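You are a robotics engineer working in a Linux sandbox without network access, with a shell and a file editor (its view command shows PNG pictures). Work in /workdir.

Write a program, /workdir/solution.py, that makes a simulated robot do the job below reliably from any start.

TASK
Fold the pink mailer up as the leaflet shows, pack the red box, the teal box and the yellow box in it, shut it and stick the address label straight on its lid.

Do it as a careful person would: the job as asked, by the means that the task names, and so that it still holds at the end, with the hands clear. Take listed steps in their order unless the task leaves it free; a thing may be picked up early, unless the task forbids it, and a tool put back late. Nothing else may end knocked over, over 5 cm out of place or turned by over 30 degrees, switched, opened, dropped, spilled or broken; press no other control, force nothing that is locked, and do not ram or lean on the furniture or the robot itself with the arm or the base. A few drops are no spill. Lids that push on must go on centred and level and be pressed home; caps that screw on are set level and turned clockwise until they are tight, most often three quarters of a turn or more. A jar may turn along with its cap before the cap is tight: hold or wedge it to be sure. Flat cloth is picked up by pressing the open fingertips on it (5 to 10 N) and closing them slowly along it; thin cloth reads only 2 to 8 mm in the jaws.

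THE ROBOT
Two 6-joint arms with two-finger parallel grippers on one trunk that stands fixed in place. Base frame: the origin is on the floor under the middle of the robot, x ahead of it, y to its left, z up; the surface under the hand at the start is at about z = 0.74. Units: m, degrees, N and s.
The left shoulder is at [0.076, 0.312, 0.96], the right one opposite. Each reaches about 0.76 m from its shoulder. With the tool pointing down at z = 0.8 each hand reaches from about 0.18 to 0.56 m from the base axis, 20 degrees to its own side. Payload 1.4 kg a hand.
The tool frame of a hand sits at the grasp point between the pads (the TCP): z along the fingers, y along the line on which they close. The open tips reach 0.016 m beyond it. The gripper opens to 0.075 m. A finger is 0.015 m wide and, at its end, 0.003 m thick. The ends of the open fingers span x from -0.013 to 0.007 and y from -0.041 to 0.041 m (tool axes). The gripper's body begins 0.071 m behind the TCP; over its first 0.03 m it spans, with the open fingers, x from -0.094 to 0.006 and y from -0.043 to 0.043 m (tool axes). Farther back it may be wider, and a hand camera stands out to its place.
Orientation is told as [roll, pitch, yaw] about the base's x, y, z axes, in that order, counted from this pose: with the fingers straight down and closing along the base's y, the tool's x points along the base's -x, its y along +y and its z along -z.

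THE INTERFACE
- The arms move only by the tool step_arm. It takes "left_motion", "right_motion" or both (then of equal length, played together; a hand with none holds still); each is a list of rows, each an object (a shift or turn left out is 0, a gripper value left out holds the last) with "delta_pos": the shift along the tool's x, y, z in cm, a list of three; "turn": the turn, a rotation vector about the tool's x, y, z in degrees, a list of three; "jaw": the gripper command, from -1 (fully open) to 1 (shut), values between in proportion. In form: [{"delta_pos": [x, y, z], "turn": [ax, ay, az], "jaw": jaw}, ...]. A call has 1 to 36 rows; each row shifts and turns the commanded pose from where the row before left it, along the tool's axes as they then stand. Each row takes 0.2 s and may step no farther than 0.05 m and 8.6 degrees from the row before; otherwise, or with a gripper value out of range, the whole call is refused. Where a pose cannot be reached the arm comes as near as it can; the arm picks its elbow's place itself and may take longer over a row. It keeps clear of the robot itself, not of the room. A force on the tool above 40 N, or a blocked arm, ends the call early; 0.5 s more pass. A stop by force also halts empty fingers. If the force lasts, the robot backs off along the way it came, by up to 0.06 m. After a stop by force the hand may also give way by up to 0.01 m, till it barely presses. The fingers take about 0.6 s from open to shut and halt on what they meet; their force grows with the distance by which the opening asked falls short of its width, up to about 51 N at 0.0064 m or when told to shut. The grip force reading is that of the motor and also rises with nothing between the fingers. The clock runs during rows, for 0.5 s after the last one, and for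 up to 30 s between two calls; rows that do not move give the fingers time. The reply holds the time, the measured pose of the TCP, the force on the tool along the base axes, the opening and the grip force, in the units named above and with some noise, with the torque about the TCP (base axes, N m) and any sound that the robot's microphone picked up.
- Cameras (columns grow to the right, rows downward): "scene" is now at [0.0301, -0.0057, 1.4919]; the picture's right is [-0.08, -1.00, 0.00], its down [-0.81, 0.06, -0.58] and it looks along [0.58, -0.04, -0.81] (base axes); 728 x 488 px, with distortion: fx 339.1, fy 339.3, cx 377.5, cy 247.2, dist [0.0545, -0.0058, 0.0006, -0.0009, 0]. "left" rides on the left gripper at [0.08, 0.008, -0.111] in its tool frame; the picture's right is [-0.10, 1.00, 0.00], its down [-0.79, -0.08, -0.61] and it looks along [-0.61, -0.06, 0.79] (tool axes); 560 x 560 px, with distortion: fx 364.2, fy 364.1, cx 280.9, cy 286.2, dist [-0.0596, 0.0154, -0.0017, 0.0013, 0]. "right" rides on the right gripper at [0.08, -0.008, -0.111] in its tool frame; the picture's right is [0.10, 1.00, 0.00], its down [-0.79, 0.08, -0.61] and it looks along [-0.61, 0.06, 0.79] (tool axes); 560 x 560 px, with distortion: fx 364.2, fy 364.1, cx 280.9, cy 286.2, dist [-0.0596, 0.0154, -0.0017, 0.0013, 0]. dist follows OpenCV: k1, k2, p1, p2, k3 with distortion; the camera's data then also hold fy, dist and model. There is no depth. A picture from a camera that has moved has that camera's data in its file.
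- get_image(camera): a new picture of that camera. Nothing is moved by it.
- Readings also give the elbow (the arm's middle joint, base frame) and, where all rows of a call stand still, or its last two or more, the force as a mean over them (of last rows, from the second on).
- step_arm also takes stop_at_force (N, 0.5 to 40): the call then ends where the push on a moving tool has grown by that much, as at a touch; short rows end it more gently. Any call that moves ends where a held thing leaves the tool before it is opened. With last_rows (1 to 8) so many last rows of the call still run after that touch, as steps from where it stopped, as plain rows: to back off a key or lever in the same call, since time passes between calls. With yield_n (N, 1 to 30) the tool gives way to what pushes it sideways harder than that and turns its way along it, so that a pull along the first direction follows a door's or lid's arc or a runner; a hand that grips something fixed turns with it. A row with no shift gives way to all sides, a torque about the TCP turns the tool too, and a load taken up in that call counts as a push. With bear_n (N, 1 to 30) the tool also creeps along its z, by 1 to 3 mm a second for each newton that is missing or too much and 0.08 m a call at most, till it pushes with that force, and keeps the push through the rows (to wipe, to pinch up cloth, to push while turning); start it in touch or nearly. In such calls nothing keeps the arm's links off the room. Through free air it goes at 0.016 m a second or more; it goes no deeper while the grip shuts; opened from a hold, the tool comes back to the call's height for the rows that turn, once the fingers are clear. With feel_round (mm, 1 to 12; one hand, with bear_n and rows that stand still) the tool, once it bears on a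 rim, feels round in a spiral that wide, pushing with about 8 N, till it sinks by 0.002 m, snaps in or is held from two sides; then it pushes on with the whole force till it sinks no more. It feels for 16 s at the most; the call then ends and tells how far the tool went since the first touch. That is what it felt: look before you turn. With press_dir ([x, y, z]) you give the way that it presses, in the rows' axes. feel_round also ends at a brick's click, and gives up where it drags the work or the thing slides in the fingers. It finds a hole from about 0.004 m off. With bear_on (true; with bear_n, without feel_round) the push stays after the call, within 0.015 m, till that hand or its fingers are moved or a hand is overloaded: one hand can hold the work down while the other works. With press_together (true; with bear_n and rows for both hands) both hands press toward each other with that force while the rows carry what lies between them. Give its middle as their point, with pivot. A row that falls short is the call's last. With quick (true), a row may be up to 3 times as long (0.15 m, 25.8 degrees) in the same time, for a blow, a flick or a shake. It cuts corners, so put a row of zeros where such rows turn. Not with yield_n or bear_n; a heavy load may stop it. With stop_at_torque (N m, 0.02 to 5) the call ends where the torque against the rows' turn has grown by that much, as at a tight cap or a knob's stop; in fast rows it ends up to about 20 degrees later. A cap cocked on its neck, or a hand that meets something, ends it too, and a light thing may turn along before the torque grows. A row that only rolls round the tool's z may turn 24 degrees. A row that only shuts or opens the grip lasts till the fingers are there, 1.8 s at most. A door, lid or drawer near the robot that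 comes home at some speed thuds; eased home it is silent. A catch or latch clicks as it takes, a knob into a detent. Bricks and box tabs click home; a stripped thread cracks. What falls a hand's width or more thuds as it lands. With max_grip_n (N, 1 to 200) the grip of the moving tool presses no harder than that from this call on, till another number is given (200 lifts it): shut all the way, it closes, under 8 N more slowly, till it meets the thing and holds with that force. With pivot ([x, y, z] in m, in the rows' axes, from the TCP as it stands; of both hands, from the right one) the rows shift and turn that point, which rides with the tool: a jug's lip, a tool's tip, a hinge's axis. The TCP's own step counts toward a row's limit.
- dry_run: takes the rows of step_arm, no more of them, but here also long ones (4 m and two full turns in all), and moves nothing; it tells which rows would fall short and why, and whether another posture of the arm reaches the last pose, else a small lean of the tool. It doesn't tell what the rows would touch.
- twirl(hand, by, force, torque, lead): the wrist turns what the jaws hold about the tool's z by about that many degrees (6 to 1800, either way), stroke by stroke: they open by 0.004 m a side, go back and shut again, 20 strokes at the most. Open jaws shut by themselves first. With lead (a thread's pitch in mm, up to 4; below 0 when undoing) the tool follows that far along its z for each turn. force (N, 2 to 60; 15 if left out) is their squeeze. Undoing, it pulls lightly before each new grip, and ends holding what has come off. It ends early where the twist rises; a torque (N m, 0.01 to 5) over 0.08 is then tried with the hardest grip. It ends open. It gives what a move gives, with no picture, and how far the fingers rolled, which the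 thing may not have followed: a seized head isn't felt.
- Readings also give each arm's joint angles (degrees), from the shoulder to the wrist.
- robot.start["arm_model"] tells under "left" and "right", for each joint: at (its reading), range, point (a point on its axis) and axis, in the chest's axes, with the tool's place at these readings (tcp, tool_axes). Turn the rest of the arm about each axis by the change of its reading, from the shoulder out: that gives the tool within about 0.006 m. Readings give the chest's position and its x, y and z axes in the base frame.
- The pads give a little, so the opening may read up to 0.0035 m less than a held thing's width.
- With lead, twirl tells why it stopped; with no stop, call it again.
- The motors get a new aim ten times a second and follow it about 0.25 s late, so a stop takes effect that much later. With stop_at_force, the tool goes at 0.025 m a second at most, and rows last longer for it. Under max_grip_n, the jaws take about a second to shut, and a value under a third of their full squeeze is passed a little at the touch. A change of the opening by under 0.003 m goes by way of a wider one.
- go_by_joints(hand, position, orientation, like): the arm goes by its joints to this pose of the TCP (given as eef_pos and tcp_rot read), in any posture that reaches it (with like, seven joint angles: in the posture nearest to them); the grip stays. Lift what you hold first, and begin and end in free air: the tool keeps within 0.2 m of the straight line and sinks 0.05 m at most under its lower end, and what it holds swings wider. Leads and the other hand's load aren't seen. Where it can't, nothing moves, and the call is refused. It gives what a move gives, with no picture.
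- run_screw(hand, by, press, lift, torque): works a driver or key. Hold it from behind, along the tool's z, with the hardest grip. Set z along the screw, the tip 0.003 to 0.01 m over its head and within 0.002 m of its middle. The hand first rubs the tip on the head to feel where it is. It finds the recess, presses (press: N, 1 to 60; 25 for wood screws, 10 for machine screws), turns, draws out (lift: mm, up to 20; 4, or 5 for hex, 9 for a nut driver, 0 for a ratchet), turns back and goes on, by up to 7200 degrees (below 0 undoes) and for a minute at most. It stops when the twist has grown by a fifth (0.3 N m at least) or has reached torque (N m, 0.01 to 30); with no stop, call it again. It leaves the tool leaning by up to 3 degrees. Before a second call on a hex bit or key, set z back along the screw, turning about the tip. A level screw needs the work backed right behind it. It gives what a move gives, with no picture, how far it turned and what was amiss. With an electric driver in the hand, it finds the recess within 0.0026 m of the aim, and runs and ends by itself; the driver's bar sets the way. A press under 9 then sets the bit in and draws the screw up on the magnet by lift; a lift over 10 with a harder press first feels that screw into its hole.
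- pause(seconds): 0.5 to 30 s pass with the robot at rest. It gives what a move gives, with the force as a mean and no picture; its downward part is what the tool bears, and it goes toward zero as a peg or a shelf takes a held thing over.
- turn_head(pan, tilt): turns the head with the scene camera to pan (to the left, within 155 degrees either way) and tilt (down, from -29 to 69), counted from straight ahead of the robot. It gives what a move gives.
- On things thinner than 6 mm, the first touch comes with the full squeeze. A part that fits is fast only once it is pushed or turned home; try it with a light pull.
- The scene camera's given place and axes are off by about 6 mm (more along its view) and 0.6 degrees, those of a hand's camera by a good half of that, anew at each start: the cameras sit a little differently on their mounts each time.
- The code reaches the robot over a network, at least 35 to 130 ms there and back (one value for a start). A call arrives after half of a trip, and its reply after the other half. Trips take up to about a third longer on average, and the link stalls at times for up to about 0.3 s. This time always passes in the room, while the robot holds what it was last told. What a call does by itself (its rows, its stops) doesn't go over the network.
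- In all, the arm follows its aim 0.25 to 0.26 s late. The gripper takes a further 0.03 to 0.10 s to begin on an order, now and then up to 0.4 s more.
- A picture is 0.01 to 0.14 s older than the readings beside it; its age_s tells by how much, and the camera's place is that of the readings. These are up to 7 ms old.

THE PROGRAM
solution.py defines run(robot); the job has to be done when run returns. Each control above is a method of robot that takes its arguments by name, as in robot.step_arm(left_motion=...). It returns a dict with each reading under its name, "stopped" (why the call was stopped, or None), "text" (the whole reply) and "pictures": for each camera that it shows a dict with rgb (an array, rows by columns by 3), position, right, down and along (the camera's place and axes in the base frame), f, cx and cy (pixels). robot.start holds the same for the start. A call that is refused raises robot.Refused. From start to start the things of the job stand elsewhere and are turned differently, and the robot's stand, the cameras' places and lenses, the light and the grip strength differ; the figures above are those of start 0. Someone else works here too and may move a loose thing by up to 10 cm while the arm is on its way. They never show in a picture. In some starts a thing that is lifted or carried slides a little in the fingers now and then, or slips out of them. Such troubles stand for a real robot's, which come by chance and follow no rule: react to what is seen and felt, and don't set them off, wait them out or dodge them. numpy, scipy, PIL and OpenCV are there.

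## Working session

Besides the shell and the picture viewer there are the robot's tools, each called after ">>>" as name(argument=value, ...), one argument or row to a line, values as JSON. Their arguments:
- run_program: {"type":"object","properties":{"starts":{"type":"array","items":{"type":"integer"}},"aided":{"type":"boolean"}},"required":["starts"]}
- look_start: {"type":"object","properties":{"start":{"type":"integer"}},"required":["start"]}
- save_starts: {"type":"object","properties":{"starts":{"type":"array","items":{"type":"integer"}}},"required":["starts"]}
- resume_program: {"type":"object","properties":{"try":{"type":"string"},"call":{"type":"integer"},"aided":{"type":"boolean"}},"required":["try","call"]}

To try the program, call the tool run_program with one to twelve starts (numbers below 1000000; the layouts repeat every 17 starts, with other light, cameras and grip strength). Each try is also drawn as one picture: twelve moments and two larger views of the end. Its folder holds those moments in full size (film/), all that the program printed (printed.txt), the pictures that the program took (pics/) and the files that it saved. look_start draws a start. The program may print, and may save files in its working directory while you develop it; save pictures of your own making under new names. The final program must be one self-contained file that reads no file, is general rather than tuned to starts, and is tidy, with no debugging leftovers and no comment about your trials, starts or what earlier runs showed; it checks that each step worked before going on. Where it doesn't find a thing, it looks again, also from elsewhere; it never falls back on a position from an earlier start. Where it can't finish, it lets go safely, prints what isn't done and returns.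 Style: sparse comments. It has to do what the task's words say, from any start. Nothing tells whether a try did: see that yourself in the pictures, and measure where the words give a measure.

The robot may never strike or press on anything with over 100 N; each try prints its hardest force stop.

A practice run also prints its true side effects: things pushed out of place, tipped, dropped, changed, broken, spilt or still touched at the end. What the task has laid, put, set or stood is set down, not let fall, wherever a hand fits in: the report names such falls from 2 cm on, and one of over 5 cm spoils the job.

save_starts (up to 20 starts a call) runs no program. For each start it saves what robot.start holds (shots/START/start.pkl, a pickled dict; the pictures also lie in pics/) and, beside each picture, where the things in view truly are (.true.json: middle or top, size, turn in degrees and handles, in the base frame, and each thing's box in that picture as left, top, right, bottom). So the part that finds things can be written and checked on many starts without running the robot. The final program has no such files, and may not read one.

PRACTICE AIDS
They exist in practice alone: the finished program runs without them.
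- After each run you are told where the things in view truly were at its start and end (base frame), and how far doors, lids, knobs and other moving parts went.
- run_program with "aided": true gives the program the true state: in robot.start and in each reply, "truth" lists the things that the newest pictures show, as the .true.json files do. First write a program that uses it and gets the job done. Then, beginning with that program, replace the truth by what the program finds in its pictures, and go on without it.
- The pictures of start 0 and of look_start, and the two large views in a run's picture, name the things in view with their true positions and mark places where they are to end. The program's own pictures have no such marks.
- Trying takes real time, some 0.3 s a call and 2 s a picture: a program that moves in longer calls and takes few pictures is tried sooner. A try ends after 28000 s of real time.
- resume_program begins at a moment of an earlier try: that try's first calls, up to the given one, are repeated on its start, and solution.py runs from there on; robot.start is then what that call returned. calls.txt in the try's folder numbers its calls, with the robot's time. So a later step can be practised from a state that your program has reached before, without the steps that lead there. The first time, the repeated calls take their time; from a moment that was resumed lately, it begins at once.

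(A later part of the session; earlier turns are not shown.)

```bash
cd /workdir && cat src/f_plan.py src/g_move.py
```

```text
class Table:
    """What stands round the mailer: the table's near edge, and the distance to low, middling and tall things."""

    def __init__(self, near, things):
        self.near = near
        things = [*things, (0.125, 0, GRID[..., 0] < 0.17)]
        self.maps = [(height, jut, cv2.distanceTransform((~mask).astype(np.uint8), cv2.DIST_L2, 5) * CELL) for height, jut, mask in things]

    def clearance(self, P, skip=0):
        i, j = (np.clip((P[..., k] - GRID[0, 0, k]) / CELL + 0.5, 0, GRID.shape[k] - 1).astype(int) for k in (0, 1))
        z = P[..., 2] - TABLE
        return np.min([np.maximum(away[i, j] - np.minimum(jut, z), z - height) for height, jut, away in self.maps[skip:]], 0)


def morph(mask, how, size):
    return cv2.morphologyEx(mask.astype(np.uint8), how, np.ones((size, size), np.uint8)) > 0


def survey(view, state):
    """Coloured things are low, dark ones middling (the label juts out from one), and printed ones at the back tall."""
    uv = view.project(GRID)
    mailer = morph(view.fill(outlines(state)), cv2.MORPH_DILATE, 13).astype(np.uint8)
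    seen = view.open_at(uv) & (view.sample(mailer, uv) == 0)
    colour = cv2.GaussianBlur(view.sample(view.log, uv), (0, 0), 0.7) - table_colour(view)
    r, g, b = np.moveaxis(colour, -1, 0)
    x = GRID[..., 0]
    strip = (x[:, 0] > 0.15) & (x[:, 0] < 0.33), abs(GRID[0, :, 1] + 0.1) < 0.3
    step = np.where(seen[2:] & seen[:-2], g[2:] - g[:-2], 0)[strip[0][1:-1]][:, strip[1]]
    edges = np.flatnonzero((step > 0.15).mean(1) > 0.2)
    near = x[strip[0], 0][edges.max()] if len(edges) else 0.19
    seen &= x > near + 0.012
    low = morph(seen & ((np.ptp(colour, axis=-1) > 0.24) | (r + b - 2 * g > 0.13) & (g < -0.5)), cv2.MORPH_OPEN, 3)
    low = morph(low, cv2.MORPH_CLOSE, 7)
    dark = morph(seen & (g < -0.62) & ~low, cv2.MORPH_OPEN, 5)
    lines = view.sample(cv2.morphologyEx(view.log[..., 1], cv2.MORPH_BLACKHAT, np.ones((5, 5), np.uint8)), uv) > 0.07
    lines = morph(lines & seen & (x > 0.6) & ~morph(low | dark, cv2.MORPH_DILATE, 9), cv2.MORPH_CLOSE, 15)
    return Table(near, [(0.04, 0, low), (0.08, 0.024, dark), (0.3, 0, morph(morph(lines, cv2.MORPH_OPEN, 3), cv2.MORPH_DILATE, 7))])


PLACES = corners(np.arange(0.29, 0.48, 0.015), np.arange(-0.32, 0.13, 0.02), np.arange(-120, 121, 10))


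def place_of(state):
    return np.array([state['x'], state['y'], state['a']])


def spread(P, places):
    """Points of the mailer's frame at each of the places (x, y, a)."""
    Q = Rot.from_euler('z', places[:, 2:], degrees=True).as_matrix()
    return P @ Q.transpose(0, 2, 1) + (places * [1, 1, 0])[:, None], Q


def standing(rig, places):
    """The mm to spare round the mailer at these places."""
    P = spread(rim({**rig.mailer, **HOME})[0][::3], places)[0]
    base = spread(corners((-0.056, 0.056), (-0.09, 0.09), (0,)), places)[0]
    return np.minimum(rig.table.clearance(P).min(1), base[..., 0].min(1) - rig.table.near + 0.01) * 1000


def leeway(rig, arm, tips, axes, skip=0):
    """The margin of poses of a hand to the arm's limits, the robot's trunk and the things on the table; 10 is ample."""
    margin = arm.room(tips, axes)
    ok = margin > 0
    C, tips = balls(arm.side, tips[ok], axes[ok]), tips[ok]
    ledge = np.where(tips[:, 2] < TABLE + 0.003, tips[:, 0] - rig.table.near - 0.02, 1)
    free = np.min([(rig.table.clearance(C, skip) - RADII).min(-1), off_trunk(C) - 0.012, ledge], 0)
    margin[ok] = np.minimum(margin[ok], 700 * free)
    return margin


class Way:
    """A path for one hand. Along its first `alone` points the other hand is not near."""

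    def __init__(self, frame, points, alone=0):
        self.frame, self.points, self.arm, self.alone = frame, points, frame.arm, alone
        self.tips, self.axes = [], []
        for p, R, *_ in frame.path(points, HOME):
            self.tips.append(p)
            self.axes.append(self.axes[-1] if R is None else R)
        self.tips, self.axes = np.array(self.tips), np.array(self.axes)
        self.wrists = (self.tips - self.axes @ (WRIST + TIP))[alone:]

    def poses(self, places, which=slice(None)):
        tips, Q = spread(self.tips[which], places)
        return tips, Q[:, None] @ self.axes[which]

    def margin(self, places, skip=0):
        margin = self.arm.room(*self.poses(places)).min(1)
        ok = margin > 0
        if ok.any():
            margin[ok] = leeway(self.frame.rig, self.arm, *self.poses(places[ok]), skip).min(1)
        return margin


def margins(job, places):
    """job: ways for the working hand, then (if any) for the holding hand. Gives the margin of each pair at each place."""
    work = np.array([way.margin(places) for way in job[0]]).T[:, :, None]
    if len(job) == 1:
        return work
    score = np.minimum(work, np.array([way.margin(places) for way in job[1]]).T[:, None])
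    left = unit(90 - places[:, 2])
    for (i, a), (j, b) in product(enumerate(job[0]), enumerate(job[1])):
        apart = a.wrists[:, None] - b.wrists
        crossed = (left @ apart.reshape(-1, 3).T * a.arm.side).min(1) + 0.05
        score[:, i, j] = np.minimum(score[:, i, j], crossed * 500) if a.arm is not b.arm else -99
        ok = score[:, i, j] > 0
        if ok.any():
            nearest = np.unravel_index(np.argsort(norm(apart), None)[:8:2], apart.shape[:2])
            A, B = (balls(way.arm.side, *way.poses(places[ok], k + way.alone)) for way, k in zip((a, b), nearest))
            score[ok, i, j] = np.minimum(score[ok, i, j], (between(A, B, -3).min(1) - 0.015) * 500)
    return score


def slide(rig, goal, count=24):
    """Places from here to the goal, the middle of the mailer's bounds moving along the clearest of some arcs."""
    start, t = place_of(rig.mailer), np.linspace(0, 1, count + 1)[:, None]
    a = start[2] + wrap(goal[2] - start[2]) * t
    turned = spread(rim({**rig.mailer, **HOME})[0], np.c_[0 * t, 0 * t, a])[0]
    middle = (turned.max(1) + turned.min(1))[:, :2] / 2
    line = (start[:2] + middle[0]) * (1 - t) + (goal[:2] + middle[-1]) * t - middle
    arcs = [np.c_[line + 4 * t * (1 - t) * bow, a] for bow in sorted(product((-0.03, 0, 0.03), repeat=2), key=norm)]
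    spare = [np.minimum(standing(rig, path)[2:], 12).min() for path in arcs]
    return arcs[np.argmax(spare)], max(spare)


def best_place(rig, jobs):
    """A place that suits the first job and, as far as may be, those after it."""
    places = PLACES[standing(rig, PLACES) > 8]
    if not len(places):
        raise Trouble('there is no room to work on the mailer')
    score = np.minimum(margins(jobs[0], places).max((1, 2)), 14)
    places, score = places[score > score.max() - 4], score[score > score.max() - 4]
    for job in jobs[1:]:
        score = score + 0.4 * np.clip(margins(job, places).max((1, 2)), 0, 12)
    off = places - place_of(rig.mailer)
    score = score + 0.1 * np.minimum(standing(rig, places), 25) - 20 * norm(off[:, :2]) - abs(wrap(off[:, 2])) / 12 + rig.whim(len(score))
    ranked = np.argsort(-score)[:12]
    return places[ranked[np.argmax([score[k] + min(slide(rig, places[k])[1], 6) for k in ranked])]]


def route(rig, arm, goal, R, width):
    """The shortest of some paths for the tip that keeps the hand clear of the mailer, the things and the other hand."""
    other = rig.other(arm)
    arm.point = other.point = TIP
    start, R0 = arm.aim()
    card, by = cKDTree(surface(rig.mailer)), turn_of(R0.T @ R)
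    rolls = solve(arm.side, np.array([start, goal]), np.array([R0, R]))[0][:, 5]
    if abs(by[2] + arm.side * (rolls[1] - rolls[0])) > 180:
        by = by * (1 - 360 / norm(by))
    radii = RADII + np.r_[np.zeros(len(RADII) - 3), width / 2, width / 2, max(width / 2, arm.load + 0.005)]
    others = balls(other.side, *other.aim())
    middle = np.array([rig.mailer['x'], rig.mailer['y'], TABLE])
    up = lambda p, z: np.array([*p[:2], max(p[2], TABLE + z)])
    vias = [[]] + [[up(start, z), up(goal, z)] for z in (0.09, 0.15, 0.2, 0.27)]
    for via in (middle + r * unit(a) + z * Z for a in range(0, 360, 30) for r, z in ((0.14, 0.12), (0.23, 0.15))):
        vias += [[via], [up(start, 0.11), via, up(goal, 0.11)]]
    best = (np.inf,)
    for via in vias:
        points = np.array([start, *via, goal])
        s = np.r_[0, np.cumsum(norm(np.diff(points, axis=0)) + 1e-4)]
        if s[-1] > best[0]:
            continue
        t = np.linspace(0, s[-1], 30)
        tips = np.array([np.interp(t, s, p) for p in points.T]).T
        axes = R0 @ Rot.from_rotvec(t[:, None] / s[-1] * by, degrees=True).as_matrix()
        C = balls(arm.side, tips, axes)
        free = (np.min([card.query(C)[0], rig.table.clearance(C), C[..., 2] - TABLE], 0) - radii).min(1)
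        free = np.min([free, between(C, others) - 0.015, off_trunk(C)], 0)
        need = np.minimum(0.025, np.minimum(free[0] + 0.25 * t, free[-1] + 0.25 * t[::-1]))
        cost = s[-1] + 40 * (need - free).max() + 0.05 * max(0, 3 - arm.room(tips, axes)[1:-1].min())
        if cost < best[0]:
            best = (cost, points, s, (need - free).max())
    _, points, s, lack = best
    if lack > 0.01: note('!! route', arm.name, lack * 1000)
    stops = np.union1d(s[1:], [s[-1] / 2] if norm(by) > 150 else [])
    return [(np.array([np.interp(k, s, p) for p in points.T]), R0 @ turn(by, k / s[-1])) for k in stops]


def travel(rig, goals):
    """goals: arm -> (place of the tip, axes, opening), the last two None if they stay."""
    paths = {}
    for arm, (p, R, opening, *_) in goals.items():
        opening = arm.opening if opening is None else opening
        first, *rest = route(rig, arm, p, arm.aim()[1] if R is None else R, max(opening, arm.width))
        paths[arm] = [(*first, opening, 0 * Z), *rest]
    rig.move(paths, speed=0.2, spin=38, free=True)


def park(rig, *arms):
    homes = {rig.left: (np.array([0.23, 0.33, 0.96]), tool(0), None), rig.right: (np.array([0.2, -0.47, 0.96]), tool(-25), None)}
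    goals = {arm: homes[arm] for arm in arms if norm(arm.aim()[0] - homes[arm][0]) > 0.02}
    if goals:
        travel(rig, goals)


def withdraw(rig):
    """Lets go of the card and draws both hands back from where they are."""
    for arm in rig.arms:
        p, R = arm.pose()
        loose = (p, R, None if arm.load else min(arm.width + 0.012, OPEN), 0 * Z)
        if p[2] < TABLE + 0.2:
            with suppress(Stop):
                rig.move({arm: [loose, loose, loose, (p - 0.04 * R @ Z + 0.04 * Z,)]}, speed=0.06, free=True, max_grip_n=200)
    for arm in rig.arms * 2:
        with suppress(Stop):
            park(rig, arm)


FREE = (0, 0, 0)


def estimate(view, state, loose, shapes):
    """The best fit to a scene picture of any of the shapes, near the mailer's last place or else farther off."""
    votes, fits = pinkness(view), []
    for wide in (False, True):
        for k, shape in enumerate(shapes or [{}]):
            free = {**dict.fromkeys(loose, 3), **dict.fromkeys(shape, 7)}
            guess = {**state, **shape}
            if wide:
                guess = locate(view, guess, guess['a'] + np.arange(-60, 61, 5), 0.2)
            for _ in range(2):
                fit = Fit(view, unfold(view, guess, free), {**FLAT, **free}, (0.0005, 0.05), (10, 6, 4, 4))
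                guess = {**guess, **{k: fit.state[k] for k in FLAT}}
                fits.append((votes[view.fill(outlines(fit.state)) > 0].sum() * fit.share ** 0.25 * (0.99 if k else 1), fit))
        best = max(fits, key=lambda f: f[0])[1]
        if best.share > 0.88:
            break
    return best


def look(rig, arm=None, shapes=()):
    """Updates the mailer's place and its loose creases; tells whether the picture agreed."""
    view = rig.view(arm)
    if arm:
        fit = Fit(view, rig.mailer, {**FLAT, **dict.fromkeys(rig.loose, 3)}, (0.001, 0.2))
    else:
        fit = estimate(view, rig.mailer, rig.loose, shapes)
    note('   look', rig.nview, arm.name[0] if arm else 's', np.array([(fit.state[k] - rig.mailer[k]) * (1000 if k in 'xy' else 1) for k in 'xya']), *[f'{short(k)}{fit.state.get(k, 0):.0f}' for k in sorted(fit.keys[3:])], fit.count, fit.share, '|', mtruth(), angles() if shapes else '')
    if fit.share < 0.7 or fit.count < (25 if arm else 80):
        return False
    rig.mailer = fit.state
    return view


def check(rig, arm=None):
    """A last look, with the hand's camera or else the head's: is the mailer still where the hands are heading?"""
    before = rig.mailer
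    for camera in (arm, None) if arm else (None,):
        rig.mailer = before
        seen = look(rig, camera)
        off = place_of(rig.mailer) - place_of(before)
        near = norm(off[:2]) < 0.015 and abs(wrap(off[2])) < 8
        if seen and near:
            return
    if not near:
        raise Trouble('the mailer has moved')


def overlook(rig):
    park(rig, *rig.arms)
    view = look(rig, None, rig.shapes) or look(rig, None, rig.shapes)
    if not view:
        raise Trouble('the mailer is out of sight or out of shape')
    rig.table, rig.shapes = survey(view, rig.mailer), ()


def reaching(arm, tip):
    """A hand that leans towards its shoulder as far as it must to get there."""
    out = tip - shoulder(arm.side)
    lean = -unit(bearing(out)) * np.interp(norm(out[:2]), [0.3, 0.42, 0.5, 0.58, 0.65], [0, 8, 18, 33, 48])
    return tool(np.clip(bearing(out), -25, 25), *lean[:2])


SPOTS = np.array([(u, v, 0) for u in (-25, 25) for v in (-175, -122, -60, 0, 60, 122, 175)] + [(u, v, 0) for u in (87, 145, 195) for v in (-50, 0, 50)]) / 1000


def drag(rig, path):
    """Slides the flat blank under two fingertips, as far along the path as one hold reaches."""
    P = spread(SPOTS + TABLE * Z, path)[0]
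    R = [np.array([[reaching(arm, p) for p in row] for row in P]) for arm in rig.arms]
    far = [norm((P - shoulder(arm.side))[..., :2]) for arm in rig.arms]
    ok = [(leeway(rig, arm, P, axes) > 6) & (r < 0.56) for arm, axes, r in zip(rig.arms, R, far)]
    A, B = (balls(arm.side, P, axes) for arm, axes in zip(rig.arms, R))
    span = norm(SPOTS[:, None] - SPOTS)
    clear = (between(A[:, :, None], B[:, None]) > 0.04) & (A[:, :, None, 4, 1] - B[:, None, :, 4, 1] > 0.1)
    good = np.cumprod(ok[0][:, :, None] & ok[1][:, None] & clear & (span > 0.135), axis=0)
    strain = (good * (np.maximum(far[0] - 0.44, 0)[:, :, None] + np.maximum(far[1] - 0.44, 0)[:, None])).max(0)
    pair = np.unravel_index(np.argmax(good.sum(0) * span - 5 * strain), span.shape)
    n = good[:, pair[0], pair[1]].sum()
    note('drag', SPOTS[pair[0]] * 1000, SPOTS[pair[1]] * 1000, n)
    if n < 2:
        raise Trouble('the hands cannot slide the blank')
    tracks = {arm: (P[:n, i], axes[:n, i]) for arm, axes, i in zip(rig.arms, R, pair)}
    travel(rig, {arm: (p[0] + 0.08 * Z, axes[0], SHUT) for arm, (p, axes) in tracks.items()})
    rig.move({arm: [(p[0] + 0.012 * Z,)] for arm, (p, axes) in tracks.items()}, free=True)
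    rig.move({arm: [(p[0],), (None, None, None, -6 * Z)] for arm, (p, axes) in tracks.items()}, speed=0.05)
    every = int(np.clip(0.015 / max(norm(np.diff(p, axis=0)).max() for p, axes in tracks.values()), 1, n - 1))
    paths = {}
    for arm, (p, axes) in tracks.items():
        way = np.gradient(p, axis=0)
        push = 3 * way / (norm(way)[:, None] + 1e-6) - 6 * Z
        paths[arm] = [(None, None, None, push[0])] + [(p[k], axes[k], None, push[k]) for k in (*range(every, n - 1, every), n - 1)]
    rig.move(paths, speed=0.2, tag='dragged')
    rig.move({arm: [(None, None, None, -2 * Z), (arm.pose()[0] + 0.07 * Z, None, None, 0 * Z)] for arm in rig.arms})
    rig.mailer.update(zip('xya', path[n * 2 // 3]))


def clamp(m, point):
    """Shuts the fingers on card."""
    m.go((*point[:3], None, SHUT), wait=3, tag='clamp')
    if not 0.0006 < m.arm.width < 0.006:
        raise Trouble('the fingers missed the card')


def lead(m, point, path):
    """Moves the mailer along the path with the hand that holds it at this point."""
    poses = [m.path([point], dict(zip('xya', place)))[0] for place in path]
    every = max(1, int(1 / max(norm(poses[1][0] - poses[0][0]) / 0.025, abs(path[1, 2] - path[0, 2]) / 6, 0.1)))
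    m.rig.move({m.arm: poses[every:-1:every] + poses[-1:]}, tag='led')
    m.rig.mailer.update(zip('xya', path[-1]))


def carry(rig, path):
    """Grips the standing front wall and leads the mailer along the path, as far as one grip reaches."""
    ways = [Way(Frame(rig, arm, -58, v, 0, flip), [(-4, 0, 100, (90, 0, lean), 0.05), (0, 0, 32)])
            for arm in rig.arms for flip in (1, -1) for v in (-45, 45) for lean in (-25, 0, 15, 30)]
    spare = np.minimum.accumulate(np.array([way.margin(path) for way in ways]), axis=1)
    counts = (spare > 4).sum(1)
    k = np.argmax([n + min(row[n - 1], 15) / 20 - abs(way.points[0][3][2]) / 200 for n, row, way in zip(counts, spare, ways)] + rig.whim(len(ways)) / 10)
    m, (above, low), n = ways[k].frame, ways[k].points, counts[k]
    note('carry', m.arm.name, m.at * 1000, m.flip, above, n)
    if n < 3:
        raise Trouble('no hand can take the mailer by its front wall')
    m.reach(above)
    check(rig, m.arm)
    m.go((-4, 0, 60), low, speed=0.08, free=True)
    clamp(m, low)
    lead(m, (0, 0, 34, above[3]), (path + np.linspace(place_of(rig.mailer) - path[0], 0, len(path)))[:n])
    m.go((*low, None, 0.04), low, low, (0, 0, 100))


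def arrange(rig, *jobs):
    """Brings the mailer to where the first job can be done, and gives the best ways of doing it."""
    goal = None
    for attempt in range(7):
        here = place_of(rig.mailer)
        score = margins(jobs[0], here[None])[0]
        there = goal is not None and norm(goal[:2] - here[:2]) < 0.012 and abs(wrap(goal[2] - here[2])) < 4
        if score.max() > 7 + min(rig.tries, 2) - attempt or there and score.max() > 0:
            best = np.unravel_index(np.argmax(np.minimum(score, 15) + score / 100 + rig.whim(*score.shape)), score.shape)
            note('   ways', *best, score[best])
            return [ways[k] for ways, k in zip(jobs[0], best)]
        goal = best_place(rig, jobs)
        note('goal', goal * [1000, 1000, 1], score.max(), margins(jobs[0], goal[None]).max(), slide(rig, goal)[1])
        (carry if rig.mailer.get('front', 0) > 55 else drag)(rig, slide(rig, goal)[0])
        overlook(rig)
    raise Trouble('the mailer could not be brought within reach')
```

```bash
cd /workdir && cat src/d_rig.py src/e_cal.py src/h_fold.py
```

```text
OPEN, SHUT = 0.075, 0.0


class Arm:
    """Turns true poses of a point of the hand into rows, allowing for the arm's errors and its joints' friction."""

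    def __init__(self, name, reply):
        self.name, self.side = name, 1 if name == 'left' else -1
        self.error, self.lag, self.bias, self.point = np.zeros(20), LAG.copy(), np.zeros(6), TIP
        self.read(reply)
        self.opening, self.load = self.width, 0
        self.sync()

    def read(self, reply):
        self.raw = np.array(reply[self.name + '_eef_pos']), Rot.from_euler('xyz', reply[self.name + '_tcp_rot'], degrees=True).as_matrix() @ DOWN
        self.q = solve(self.side, *self.raw)[0]
        self.width = reply[self.name + '_grip_width']
        self.force = np.array(reply[self.name + '_wrist_force'])

    def sync(self):
        """After a stop the commanded pose is not known, and is inferred from where the arm rests."""
        self.want, self.lead, self.push, self.lost = self.q, np.zeros(6), np.zeros(3), True
        self.sent = chain(self.side, self.q - self.bias)[:2]

    def learn(self):
        if self.lost:
            self.sent = chain(self.side, self.q + self.lead * self.lag - self.bias)[:2]
        else:
            self.bias = np.clip(self.bias + self.q - self.want, -3, 3)
        self.want, self.lost = self.q, False

    def pose(self, q=None):
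        p, R = true_pose(self.side, self.q if q is None else q, self.error)
        return p + R @ self.point, R

    def aim(self):
        return self.pose(self.want)

    def room(self, tip, R):
        """Degrees (or mm of stretch) by which the arm stays within its range at these poses of its tip."""
        q, stretch = solve(self.side, tip - R @ TIP - self.error[6:9], R)
        q = q - self.error[:6]
        return np.minimum(np.minimum(q - LOW, HIGH - q).min(-1), stretch + 5)

    def steps(self, path, speed, spin):
        """path: (place, axes, opening, push in N), None for what stays; gives the same for each row."""
        last, out = (*self.aim(), self.opening, self.push), []
        for point in path:
            p0, R0, w0, f0 = last
            p, R, w, f = last = [old if new is None else new for old, new in zip_longest(last, point)]
            by = turn_of(R0.T @ R)
            n = int(max(1, np.ceil(max(norm(p - p0) / speed, norm(by) / spin, norm((f - f0) * [4, 4, 1]) / 50) / 0.2 - 1e-3)))
            out += [(p0 + (p - p0) * k, R0 @ turn(by, k), w0 + (w - w0) * k, f0 + (f - f0) * k) for k in np.arange(1, n + 1) / n]
        return out

    def give(self, q, push):
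        if not push.any():
            return 0
        lever = np.array([self.pose(q + d)[0] for d in 0.1 * np.eye(6)]) - self.pose(q)[0]
        return np.degrees(lever / np.radians(0.1) @ push / STIFF)

    def row(self, p, R, opening, push):
        q = np.clip(true_joints(self.side, p - R @ self.point, R, self.error), LOW + 1, HIGH - 1)
        self.lead = np.clip(self.lead + (q - self.want) / 0.1, -1, 1)
        self.want, self.opening, self.push = q, opening, push
        p, R, _ = chain(self.side, np.clip(q + self.give(q, push) + self.lead * self.lag - self.bias, LOW + 0.5, HIGH - 0.5))
        p0, R0 = self.sent
        shift, by = R0.T @ (p - p0), turn_of(R0.T @ R)
        k = 1 / max(1, norm(shift) / 0.0495, norm(by) / 8.5)
        self.sent = p0 + R0 @ shift * k, R0 @ turn(by, k)
        return {'delta_pos': (shift * k * 100).tolist(), 'turn': (by * k).tolist(), 'jaw': float(np.clip(1 - 2 * opening / OPEN, -1, 1))}

    def parts(self):
        p, R = true_pose(self.side, self.q, self.error)
        j = chain(self.side, self.q)[2]
        return [P @ R.T + p for P in hand_parts(self.width)] + [rod(j[2], j[3], 0.045), rod(j[1] + 0.05 * Z, j[2], 0.042), rod(j[0], j[1], 0.055)]

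    def camera(self, q, mount, error):
        p, R = true_pose(self.side, q, error)
        return p + R @ (mount[0] + error[14:17]), R @ turn(error[17:]) @ mount[1]


class Rig:
    def __init__(self, robot):
        self.robot = robot
        self.left, self.right = self.arms = Arm('left', robot.start), Arm('right', robot.start)
        self.scene_error = np.zeros(6)
        self.mailer = {'x': 0.4, 'y': -0.1, 'a': 0.0}
        self.table = Table(0.19, [])
        self.clicks, self.whites = 0, {}
        self.loose, self.shapes, self.done = set(), [], set()
        self.tries, self.chance = 0, np.random.RandomState(0)

    def whim(self, *shape):
        """Noise for choices, so that a step that has failed is done otherwise the next time."""
        return self.chance.uniform(0, 2 * self.tries, shape)

    def expect(self, *shapes):
        """The angles that some creases may have when the mailer is next looked over, the likeliest first."""
        self.shapes = shapes
        self.loose.update(*shapes)

    def fix(self, angles):
        self.mailer.update(angles)
        self.loose -= set(angles)

    def call(self, name, **args):
        reply = getattr(self.robot, name)(**args)
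        for arm in self.arms if name != 'get_image' else ():
            arm.read(reply)
        self.clicks += sum(line.count('click') for line in reply['text'].split('\n') if line.startswith('heard'))
        return reply

    def other(self, arm):
        return self.left if arm is self.right else self.right

    def move(self, paths, speed=0.15, spin=30, wait=0, free=False, point=TIP, **options):
        """paths: arm -> path. With free, the hands end touching nothing, and what they miss their aim by is learnt."""
        for arm in paths:
            arm.point = point
        steps = {arm: arm.steps(path, speed, spin) for arm, path in paths.items()}
        count = max(map(len, steps.values())) + wait
        first = 0
        while first < count:
            rows = {arm.name + '_motion': [arm.row(*s[min(k, len(s) - 1)]) for k in range(first, min(first + 36, count))] for arm, s in steps.items()}
            reply = self.call('step_arm', **rows, **options)
            why, text = reply['stopped'] or '', reply['text']
            short = {name: float(by) for name, by in re.findall(r'(\w+) hand out of reach.*?short by ([\d.]+)', text)}
            cut = [arm for arm in self.arms if why and (arm in steps or f'({arm.name} hand)' in text) or short.get(arm.name, 0) > 0.012]
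            for arm in self.arms:
                arm.lost |= arm.name in short
            for arm in cut:
                arm.sync()
            if cut and 'left the tool' not in why:
                raise Stop(why or 'a pose was out of reach')
            first += max(1, int(re.search(r'in row (\d+)|$', text)[1] or 1)) if cut else 36
        for arm in steps if free else ():
            arm.learn()

    def view(self, arm=None):
        name = arm.name if arm else 'scene'
        view = View(self.call('get_image', camera=name)['pictures'][name])
        if arm:
            p, R = arm.raw
            view.mount = R.T @ (view.p - p), R.T @ view.R
            view.p, view.R = arm.camera(arm.q, view.mount, arm.error)
            view.pivot = arm.pose()[0] - view.p
            view.hide(arm.parts()[:7] + self.other(arm).parts())
        else:
            view.p, view.R = view.moved(self.scene_error)
            view.hide(self.left.parts() + self.right.parts())
        view.white = self.whites.get(name)
        return view


class Frame:
    """One hand at a point of the mailer, or of another thing. Places are in mm; x is turned by `way`, y is mirrored if `flip` is -1."""

    def __init__(self, rig, arm, u=0, v=0, way=0, flip=1, thing=None):
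        self.rig, self.arm, self.flip, self.thing = rig, arm, flip, thing
        self.at, self.way = np.array([u, v, 0]) / 1000, turn(Z, way)
        self.mirror = np.array([1, flip, 1])

    def pose(self, m=None):
        m = m or self.thing or self.rig.mailer
        Q = turn(Z, m['a'])
        return np.array([m['x'], m['y'], TABLE]) + Q @ self.at, Q @ self.way

    def path(self, points, m=None):
        """points: (x, y, z[, hand, as axes or as for tool()[, opening[, push]]]), None for what stays."""
        origin, axes = self.pose(m)
        out = []
        for x, y, z, hand, opening, push in ((*p, None, None, None)[:6] for p in points):
            R = None if hand is None else axes @ ((tool(*hand) if isinstance(hand, tuple) else hand) * np.outer(self.mirror, self.mirror))
            out.append((origin + axes @ (self.mirror * [x, y, z]) / 1000, R, opening, push and axes @ (self.mirror * push)))
        return out

    def local(self, p):
        origin, axes = self.pose()
        return (p - origin) @ axes * self.mirror * 1000

    def tip(self):
        return self.local(self.arm.pose()[0])

    def go(self, *points, **options):
        return self.rig.move({self.arm: self.path(points)}, **options)

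    def reach(self, point):
        travel(self.rig, {self.arm: self.path([point])[0]})


FLAT = {'x': 0.02, 'y': 0.02, 'a': 5}


def find_blank(rig):
    view = rig.view()
    fit = Fit(view, locate(view, rig.mailer, range(0, 360, 6), 0.3), FLAT, (0.006, 0.5), (10, 6, 4, 4))
    if fit.share < 0.7 or fit.count < 100:
        raise Trouble('the flat mailer was not found')
    view.p, view.R = view.moved(fit.e)
    rig.mailer, rig.scene_error, rig.table = fit.state, rig.scene_error + fit.e, survey(view, fit.state)
    rig.whites['scene'] = table_colour(view)


def lookouts(rig, arm, view):
    """Varied poses from which the hand's camera sees much of the blank's outline."""
    chance = np.random.RandomState(0)
    edge = rim(rig.mailer)[0][silhouette(rig.view(), rig.mailer)[0]]
    inward = bearing(edge.mean(0) - shoulder(arm.side))
    out = []
    for heading, back, aside in ((0, 10, 0), (45, 0, 25), (85, 15, 0), (70, 40, -10), (0, 40, 15), (-70, 35, 10), (-85, 5, 0), (-45, 10, -30), (0, 5, -20)):
        R = turn(Z, inward) @ tool(heading, -back, aside)
        best = (40, None)
        for tip in chance.uniform([0.28, -0.2, 0.82], [0.52, 0.2, 0.86], (150, 3)) + [0, rig.mailer['y'], 0]:
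            body = np.vstack(hand_parts(0)) @ R.T + tip - R @ TIP
            if body[:, 0].max() > 0.6 or body[:, 0].min() < 0.2 or arm.room(tip, R) < 10 or tip[1] * arm.side < -0.2:
                continue
            view.p, view.R = tip + R @ (view.mount[0] - TIP), R @ view.mount[1]
            near = edge[((edge - view.p) @ view.R[:, 2] > 0.05) & (norm(edge - view.p) < 0.4)]
            near = near[view.open_at(view.project(near))] if len(near) else near
            if len(near) > 40:
                score = len(near) * np.linalg.svd(near - near.mean(0))[1][1] ** 0.5 * chance.uniform(1, 1.3)
                best = max(best, (score, tip), key=lambda b: b[0])
        if best[1] is not None:
            out.append((best[1], R))
    return out


def fit_arm(arm, seen):
    def misses(x):
        out = [x]
        for q, mount, pivot, p, R, weight in seen:
            mp, mR = arm.camera(q, mount, x * ARM_ERROR)
            r = weight @ np.r_[mp + mR @ pivot - p - R @ pivot, turn_of(mR @ R.T)]
            out.append(r / (1 + r @ r / 25) ** 0.4)
        return np.concatenate(out)
    return least_squares(misses, arm.error / ARM_ERROR, max_nfev=12).x * ARM_ERROR


def calibrate(rig, arm):
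    """Finds the arm's errors by looking at the flat blank from several sides."""
    seen, slips, whites = [], [], []
    for tip, R in lookouts(rig, arm, rig.view(arm)):
        try:
            rig.move({arm: [(tip, R, SHUT)]}, speed=0.18, spin=35)
        except Stop:
            continue
        slips.append((arm.lead, arm.q - arm.want))
        view = rig.view(arm)
        reaches = (24, 16, 10, 6, 4) if len(seen) > 2 else (64, 48, 36, 24, 16, 10, 6, 4)
        fit = Fit(view, rig.mailer, {}, (0.012, 4) if len(seen) < 3 else (0.006, 1.5), reaches)
        if fit.share > 0.7 and fit.count > 50:
            noise = np.linalg.inv(fit.info + np.diag([1e3] * 3 + [0.01] * 3)) + np.diag([0.0008] * 3 + [0.15] * 3) ** 2
            seen.append((arm.q, view.mount, view.pivot @ view.R, *view.moved(fit.e), np.linalg.inv(np.linalg.cholesky(noise))))
            arm.error = fit_arm(arm, seen)
            whites.append(table_colour(view))
    if len(seen) < 5:
        raise Trouble(f'the {arm.name} arm could not be calibrated')
    rig.whites[arm.name] = np.median(whites, 0)
    lead, miss = np.array(slips).transpose(1, 0, 2)
    spread = lead - lead.mean(0)
    arm.lag = arm.lag - (spread * miss).sum(0) / ((spread ** 2).sum(0) + 2)
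    note('cal', arm.name, len(seen))
    park(rig, arm)


def arc(radius, deg):
    return np.array([radius * np.cos(np.radians(deg)), 0, radius * np.sin(np.radians(deg))])


def ways(rig, creases, points, arms=None, alone=0):
    return [Way(Frame(rig, arm, *crease, flip), points, alone) for crease in creases for arm in arms or rig.arms for flip in (1, -1)]


def holds(rig, spots, hands):
    return [Way(Frame(rig, arm), [(*spot, 0, hand)]) for arm in rig.arms for spot in spots for hand in hands]


def press(hold, force, watcher):
    x, y, _, hand = hold.points[0]
    hold.frame.reach((x, y, 90, hand, SHUT))
    check(hold.frame.rig, watcher)
    hold.frame.go((x, y, 12), free=True)
    hold.frame.go((x, y, 0), (x, y, 0, None, None, (0, 0, -force)), speed=0.05, tag='press')


def swing(m, hand, until, most):
    """Turns a panel about its crease with a fingertip that keeps to its arc and pushes as hard as it must. Gives the angle reached."""
    extra, deg = 0.7, bearing(m.tip()[::2])
    while deg < until and extra + deg / 35 < most:
        goal = min(deg + 24, until + 6)
        push = arc(extra + goal / 35, goal + 90) - arc(goal < 60, goal)
        m.go((*arc(np.interp(goal, [5, 30, 60], [57, 52, 49]), goal), hand, None, tuple(push)), speed=0.08, tag='swing')
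        deg = bearing(m.tip()[::2])
        extra += np.clip((goal - deg) / 8, 0.2, 2)
    return deg


EDGES = {'front': (61.5, [(-56, v, 180) for v in (-45, 45)]), 'flap': (56.2, [(227.3, v, 0) for v in (-35, 35)])}


def pinch_job(rig, name):
    length, creases = EDGES[name]
    return [ways(rig, creases, [(length - 35, 0, 0, (90, 0, 0)), (length + 3, 0, 0), (length - 42, 0, 20, (90, -40, 0))])]


def raise_edge(rig, name):
    """One fingertip bears on the card by the crease, the other grips the free edge and is rolled up with it."""
    later = (front_job if name == 'front' else back_job)(rig)
    arrange(rig, later, pinch_job(rig, name))
    m, length = arrange(rig, pinch_job(rig, name), later)[0].frame, EDGES[name][0]
    arm, x = m.arm, length - 34.5
    m.reach((x, 0, 40, (90, 1.5, 0), OPEN))
    check(rig, arm)
    m.go((x, 0, 20), (x, 0, 9), speed=0.05, free=True)
    rig.expect({name: 16}, {name: 0}, {name: 40})
    m.go((x, 0, -1), (x, 0, -1, None, None, (0, 0, -21)), speed=0.04)
    for force in (20, 24, 30):
        m.go((x, 0, -1, None, length / 1000 - 0.01), wait=3, max_grip_n=force, tag='squeeze')
        if arm.width < length / 1000 - 0.001:
            break
    inner = TIP + Y * m.flip * arm.width / 2
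    m.go((m.tip()[0] - arm.width * 500, 0, 0, (90, -40, 0), None, (0, 0, -17)), spin=40, max_grip_n=12, point=inner, tag='rolled')
    x, _, z = m.local(arm.aim()[0] + arm.aim()[1] @ (TIP - arm.point))
    m.go((x, 0, z, None, arm.width, FREE), (x + 10, 0, z + 12, None, OPEN))
    m.go((x + 15, 0, 60, (90, -10, 0), OPEN), max_grip_n=200, free=True)


def front_job(rig):
    sweeps = [[(76, 0, 5, (90, lean, 0)), (56, 0, 5), *[arc(49, a) for a in (45, 80, 115, 150)]] for lean in (28, 18)]
    return [[way for sweep in sweeps for way in ways(rig, [(-56, v, 180) for v in (-55, 55)], sweep)],
            holds(rig, [(32, v) for v in (-55, 55)], [(h, x, y) for h in (90, -90) for x, y in ((25, 0), (15, 20), (15, -20), (0, 30), (0, -30))])]


def front_wall(rig):
    work, hold = arrange(rig, front_job(rig))
    m, start = work.frame, work.points[0]
    m.reach((76, 0, 60, start[3], SHUT))
    press(hold, 13, m.arm)
    m.go(start, speed=0.08, free=True)
    rig.expect({'front': 80, 'Lfront ear': -5, 'Rfront ear': -5}, {'front': 50}, {'front': 20})
    m.go(work.points[1], speed=0.08)
    deg = swing(m, None, 146, 10)
    m.go((*arc(49, deg - 15), None, None, FREE), *[arc(52, a) for a in range(int(deg) - 40, 60, -30)], (50, 0, 90), tag='back')
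    x, y = hold.points[0][:2]
    hold.frame.go((x, y, 0, None, None, FREE), (x, y, 100), free=True)


SCOOP = [(224, 0, 10, (90, 25, 0), 0.036), (193, 0, 11), (185, 0, 50), (166, 0, 97, (90, 25, 0, 22))]
LIFT = [(deg, (90, lean, 0, 22)) for deg, lean in ((30, 25), (48, 22), (66, 15), (85, 5), (104, -4))]
BEHIND = [(190, 0, 175, (90, 25, 0, 22), SHUT), (212, 0, 125), (205, 0, 60, (90, 30, 0)), (180, 0, 14, (90, 33, 0)), (135, 0, 12), (60, 0, 32), arc(48, 68)]
OVER = [(*arc(48, 85), (90, 30, 0)), (*arc(48, 118), (90, 22, 0)), arc(48, 135)]


def back_job(rig):
    return [ways(rig, [(56, v, 0) for v in (-40, 0, 40)], [arc(48, 166).tolist() + [OVER[1][3]], *SCOOP, *[(*arc(208, deg), hand) for deg, hand in LIFT], *BEHIND, *OVER], alone=1),
            holds(rig, [(-12, v) for v in (-55, 55)], [(h, x, y) for h in (90, -90) for x, y in ((-26, 0), (-24, 20), (-24, -20))])]


def pull_up(m):
    """Scoops up the flap, and pulls the lid and the back wall upright by it."""
    m.go(SCOOP[0], speed=0.08, free=True)
    m.go(*SCOOP[1:], speed=0.08, tag='scoop')
    clamp(m, (176, 0, 91))
    for deg, hand in LIFT:
        m.go((*arc(norm(m.tip()[::2]), deg), hand, None, tuple(arc(2, deg))), speed=0.1)
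    radius = norm(m.tip()[::2])
    m.go((*arc(radius, 85), (90, 8, 0, 22), None, FREE), (*arc(radius, 68), (90, 20, 0, 22)))
    m.go((*arc(radius, 68), None, 0.03), arc(radius + 50, 62), tag='off')
    if not look(m.rig, None, [{'back': 38, 'lid': 2, 'flap': 4}, {'back': 2, 'lid': 0, 'flap': 15}]) or m.rig.mailer['back'] < 20:
        raise Trouble('the back wall did not stay up')


def back_wall(rig):
    """Lifts the back wall, then pushes it over from behind."""
    work, hold = arrange(rig, back_job(rig))
    m, flat = work.frame, rig.mailer.get('back', 0) < 20
    m.reach((SCOOP[0][0], 0, 60, *SCOOP[0][3:]) if flat else (240, 0, 170, *BEHIND[0][3:]))
    press(hold, 13, m.arm)
    ears = {side + 'back ear': -5 for side in 'LR'}
    rig.expect({'back': 80, 'lid': -5, 'flap': 2, **ears}, {'back': 45, 'lid': 0, 'flap': 3}, {'back': 0, 'lid': 0, 'flap': 15})
    if flat:
        pull_up(m)
    wider = max(0, arc(227, rig.mailer['back'])[0] - 174)
    m.go(*[(x + wider, *rest) for x, *rest in BEHIND[:4]], free=True, tag='behind')
    m.go(*BEHIND[4:], speed=0.08, tag='up')
    swing(m, OVER[0][3], 95, 9)
    deg = swing(m, OVER[1][3], 130, 14)
    x, y = hold.points[0][:2]
    if deg > 122:
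        m.go((*arc(48, deg + 5), None, None, (-4, 0, -6)), tag='bear')
        hold.frame.go((x, y, 3, None, None, FREE), (x - 36, y, 75), (x - 140, y, 110), tag='gone')
        for force in range(8, 21, 2):
            m.go((*arc(48, 160 if force == 8 else 166), None, None, (-1, 0, -force)), speed=0.08, tag='over')
            if m.tip()[2] < 14:
                break
        m.go((*arc(48, 160), None, None, (0, 0, -2)), (*arc(48, 140), None, None, FREE))
    m.go((*arc(50, 115), None, None, FREE), (*arc(52, 85), (90, 30, 0)), arc(60, 50), (90, 0, 50), (120, 0, 140), tag='back')
    if deg <= 122:
        raise Trouble('the back wall could not be pushed over')
```

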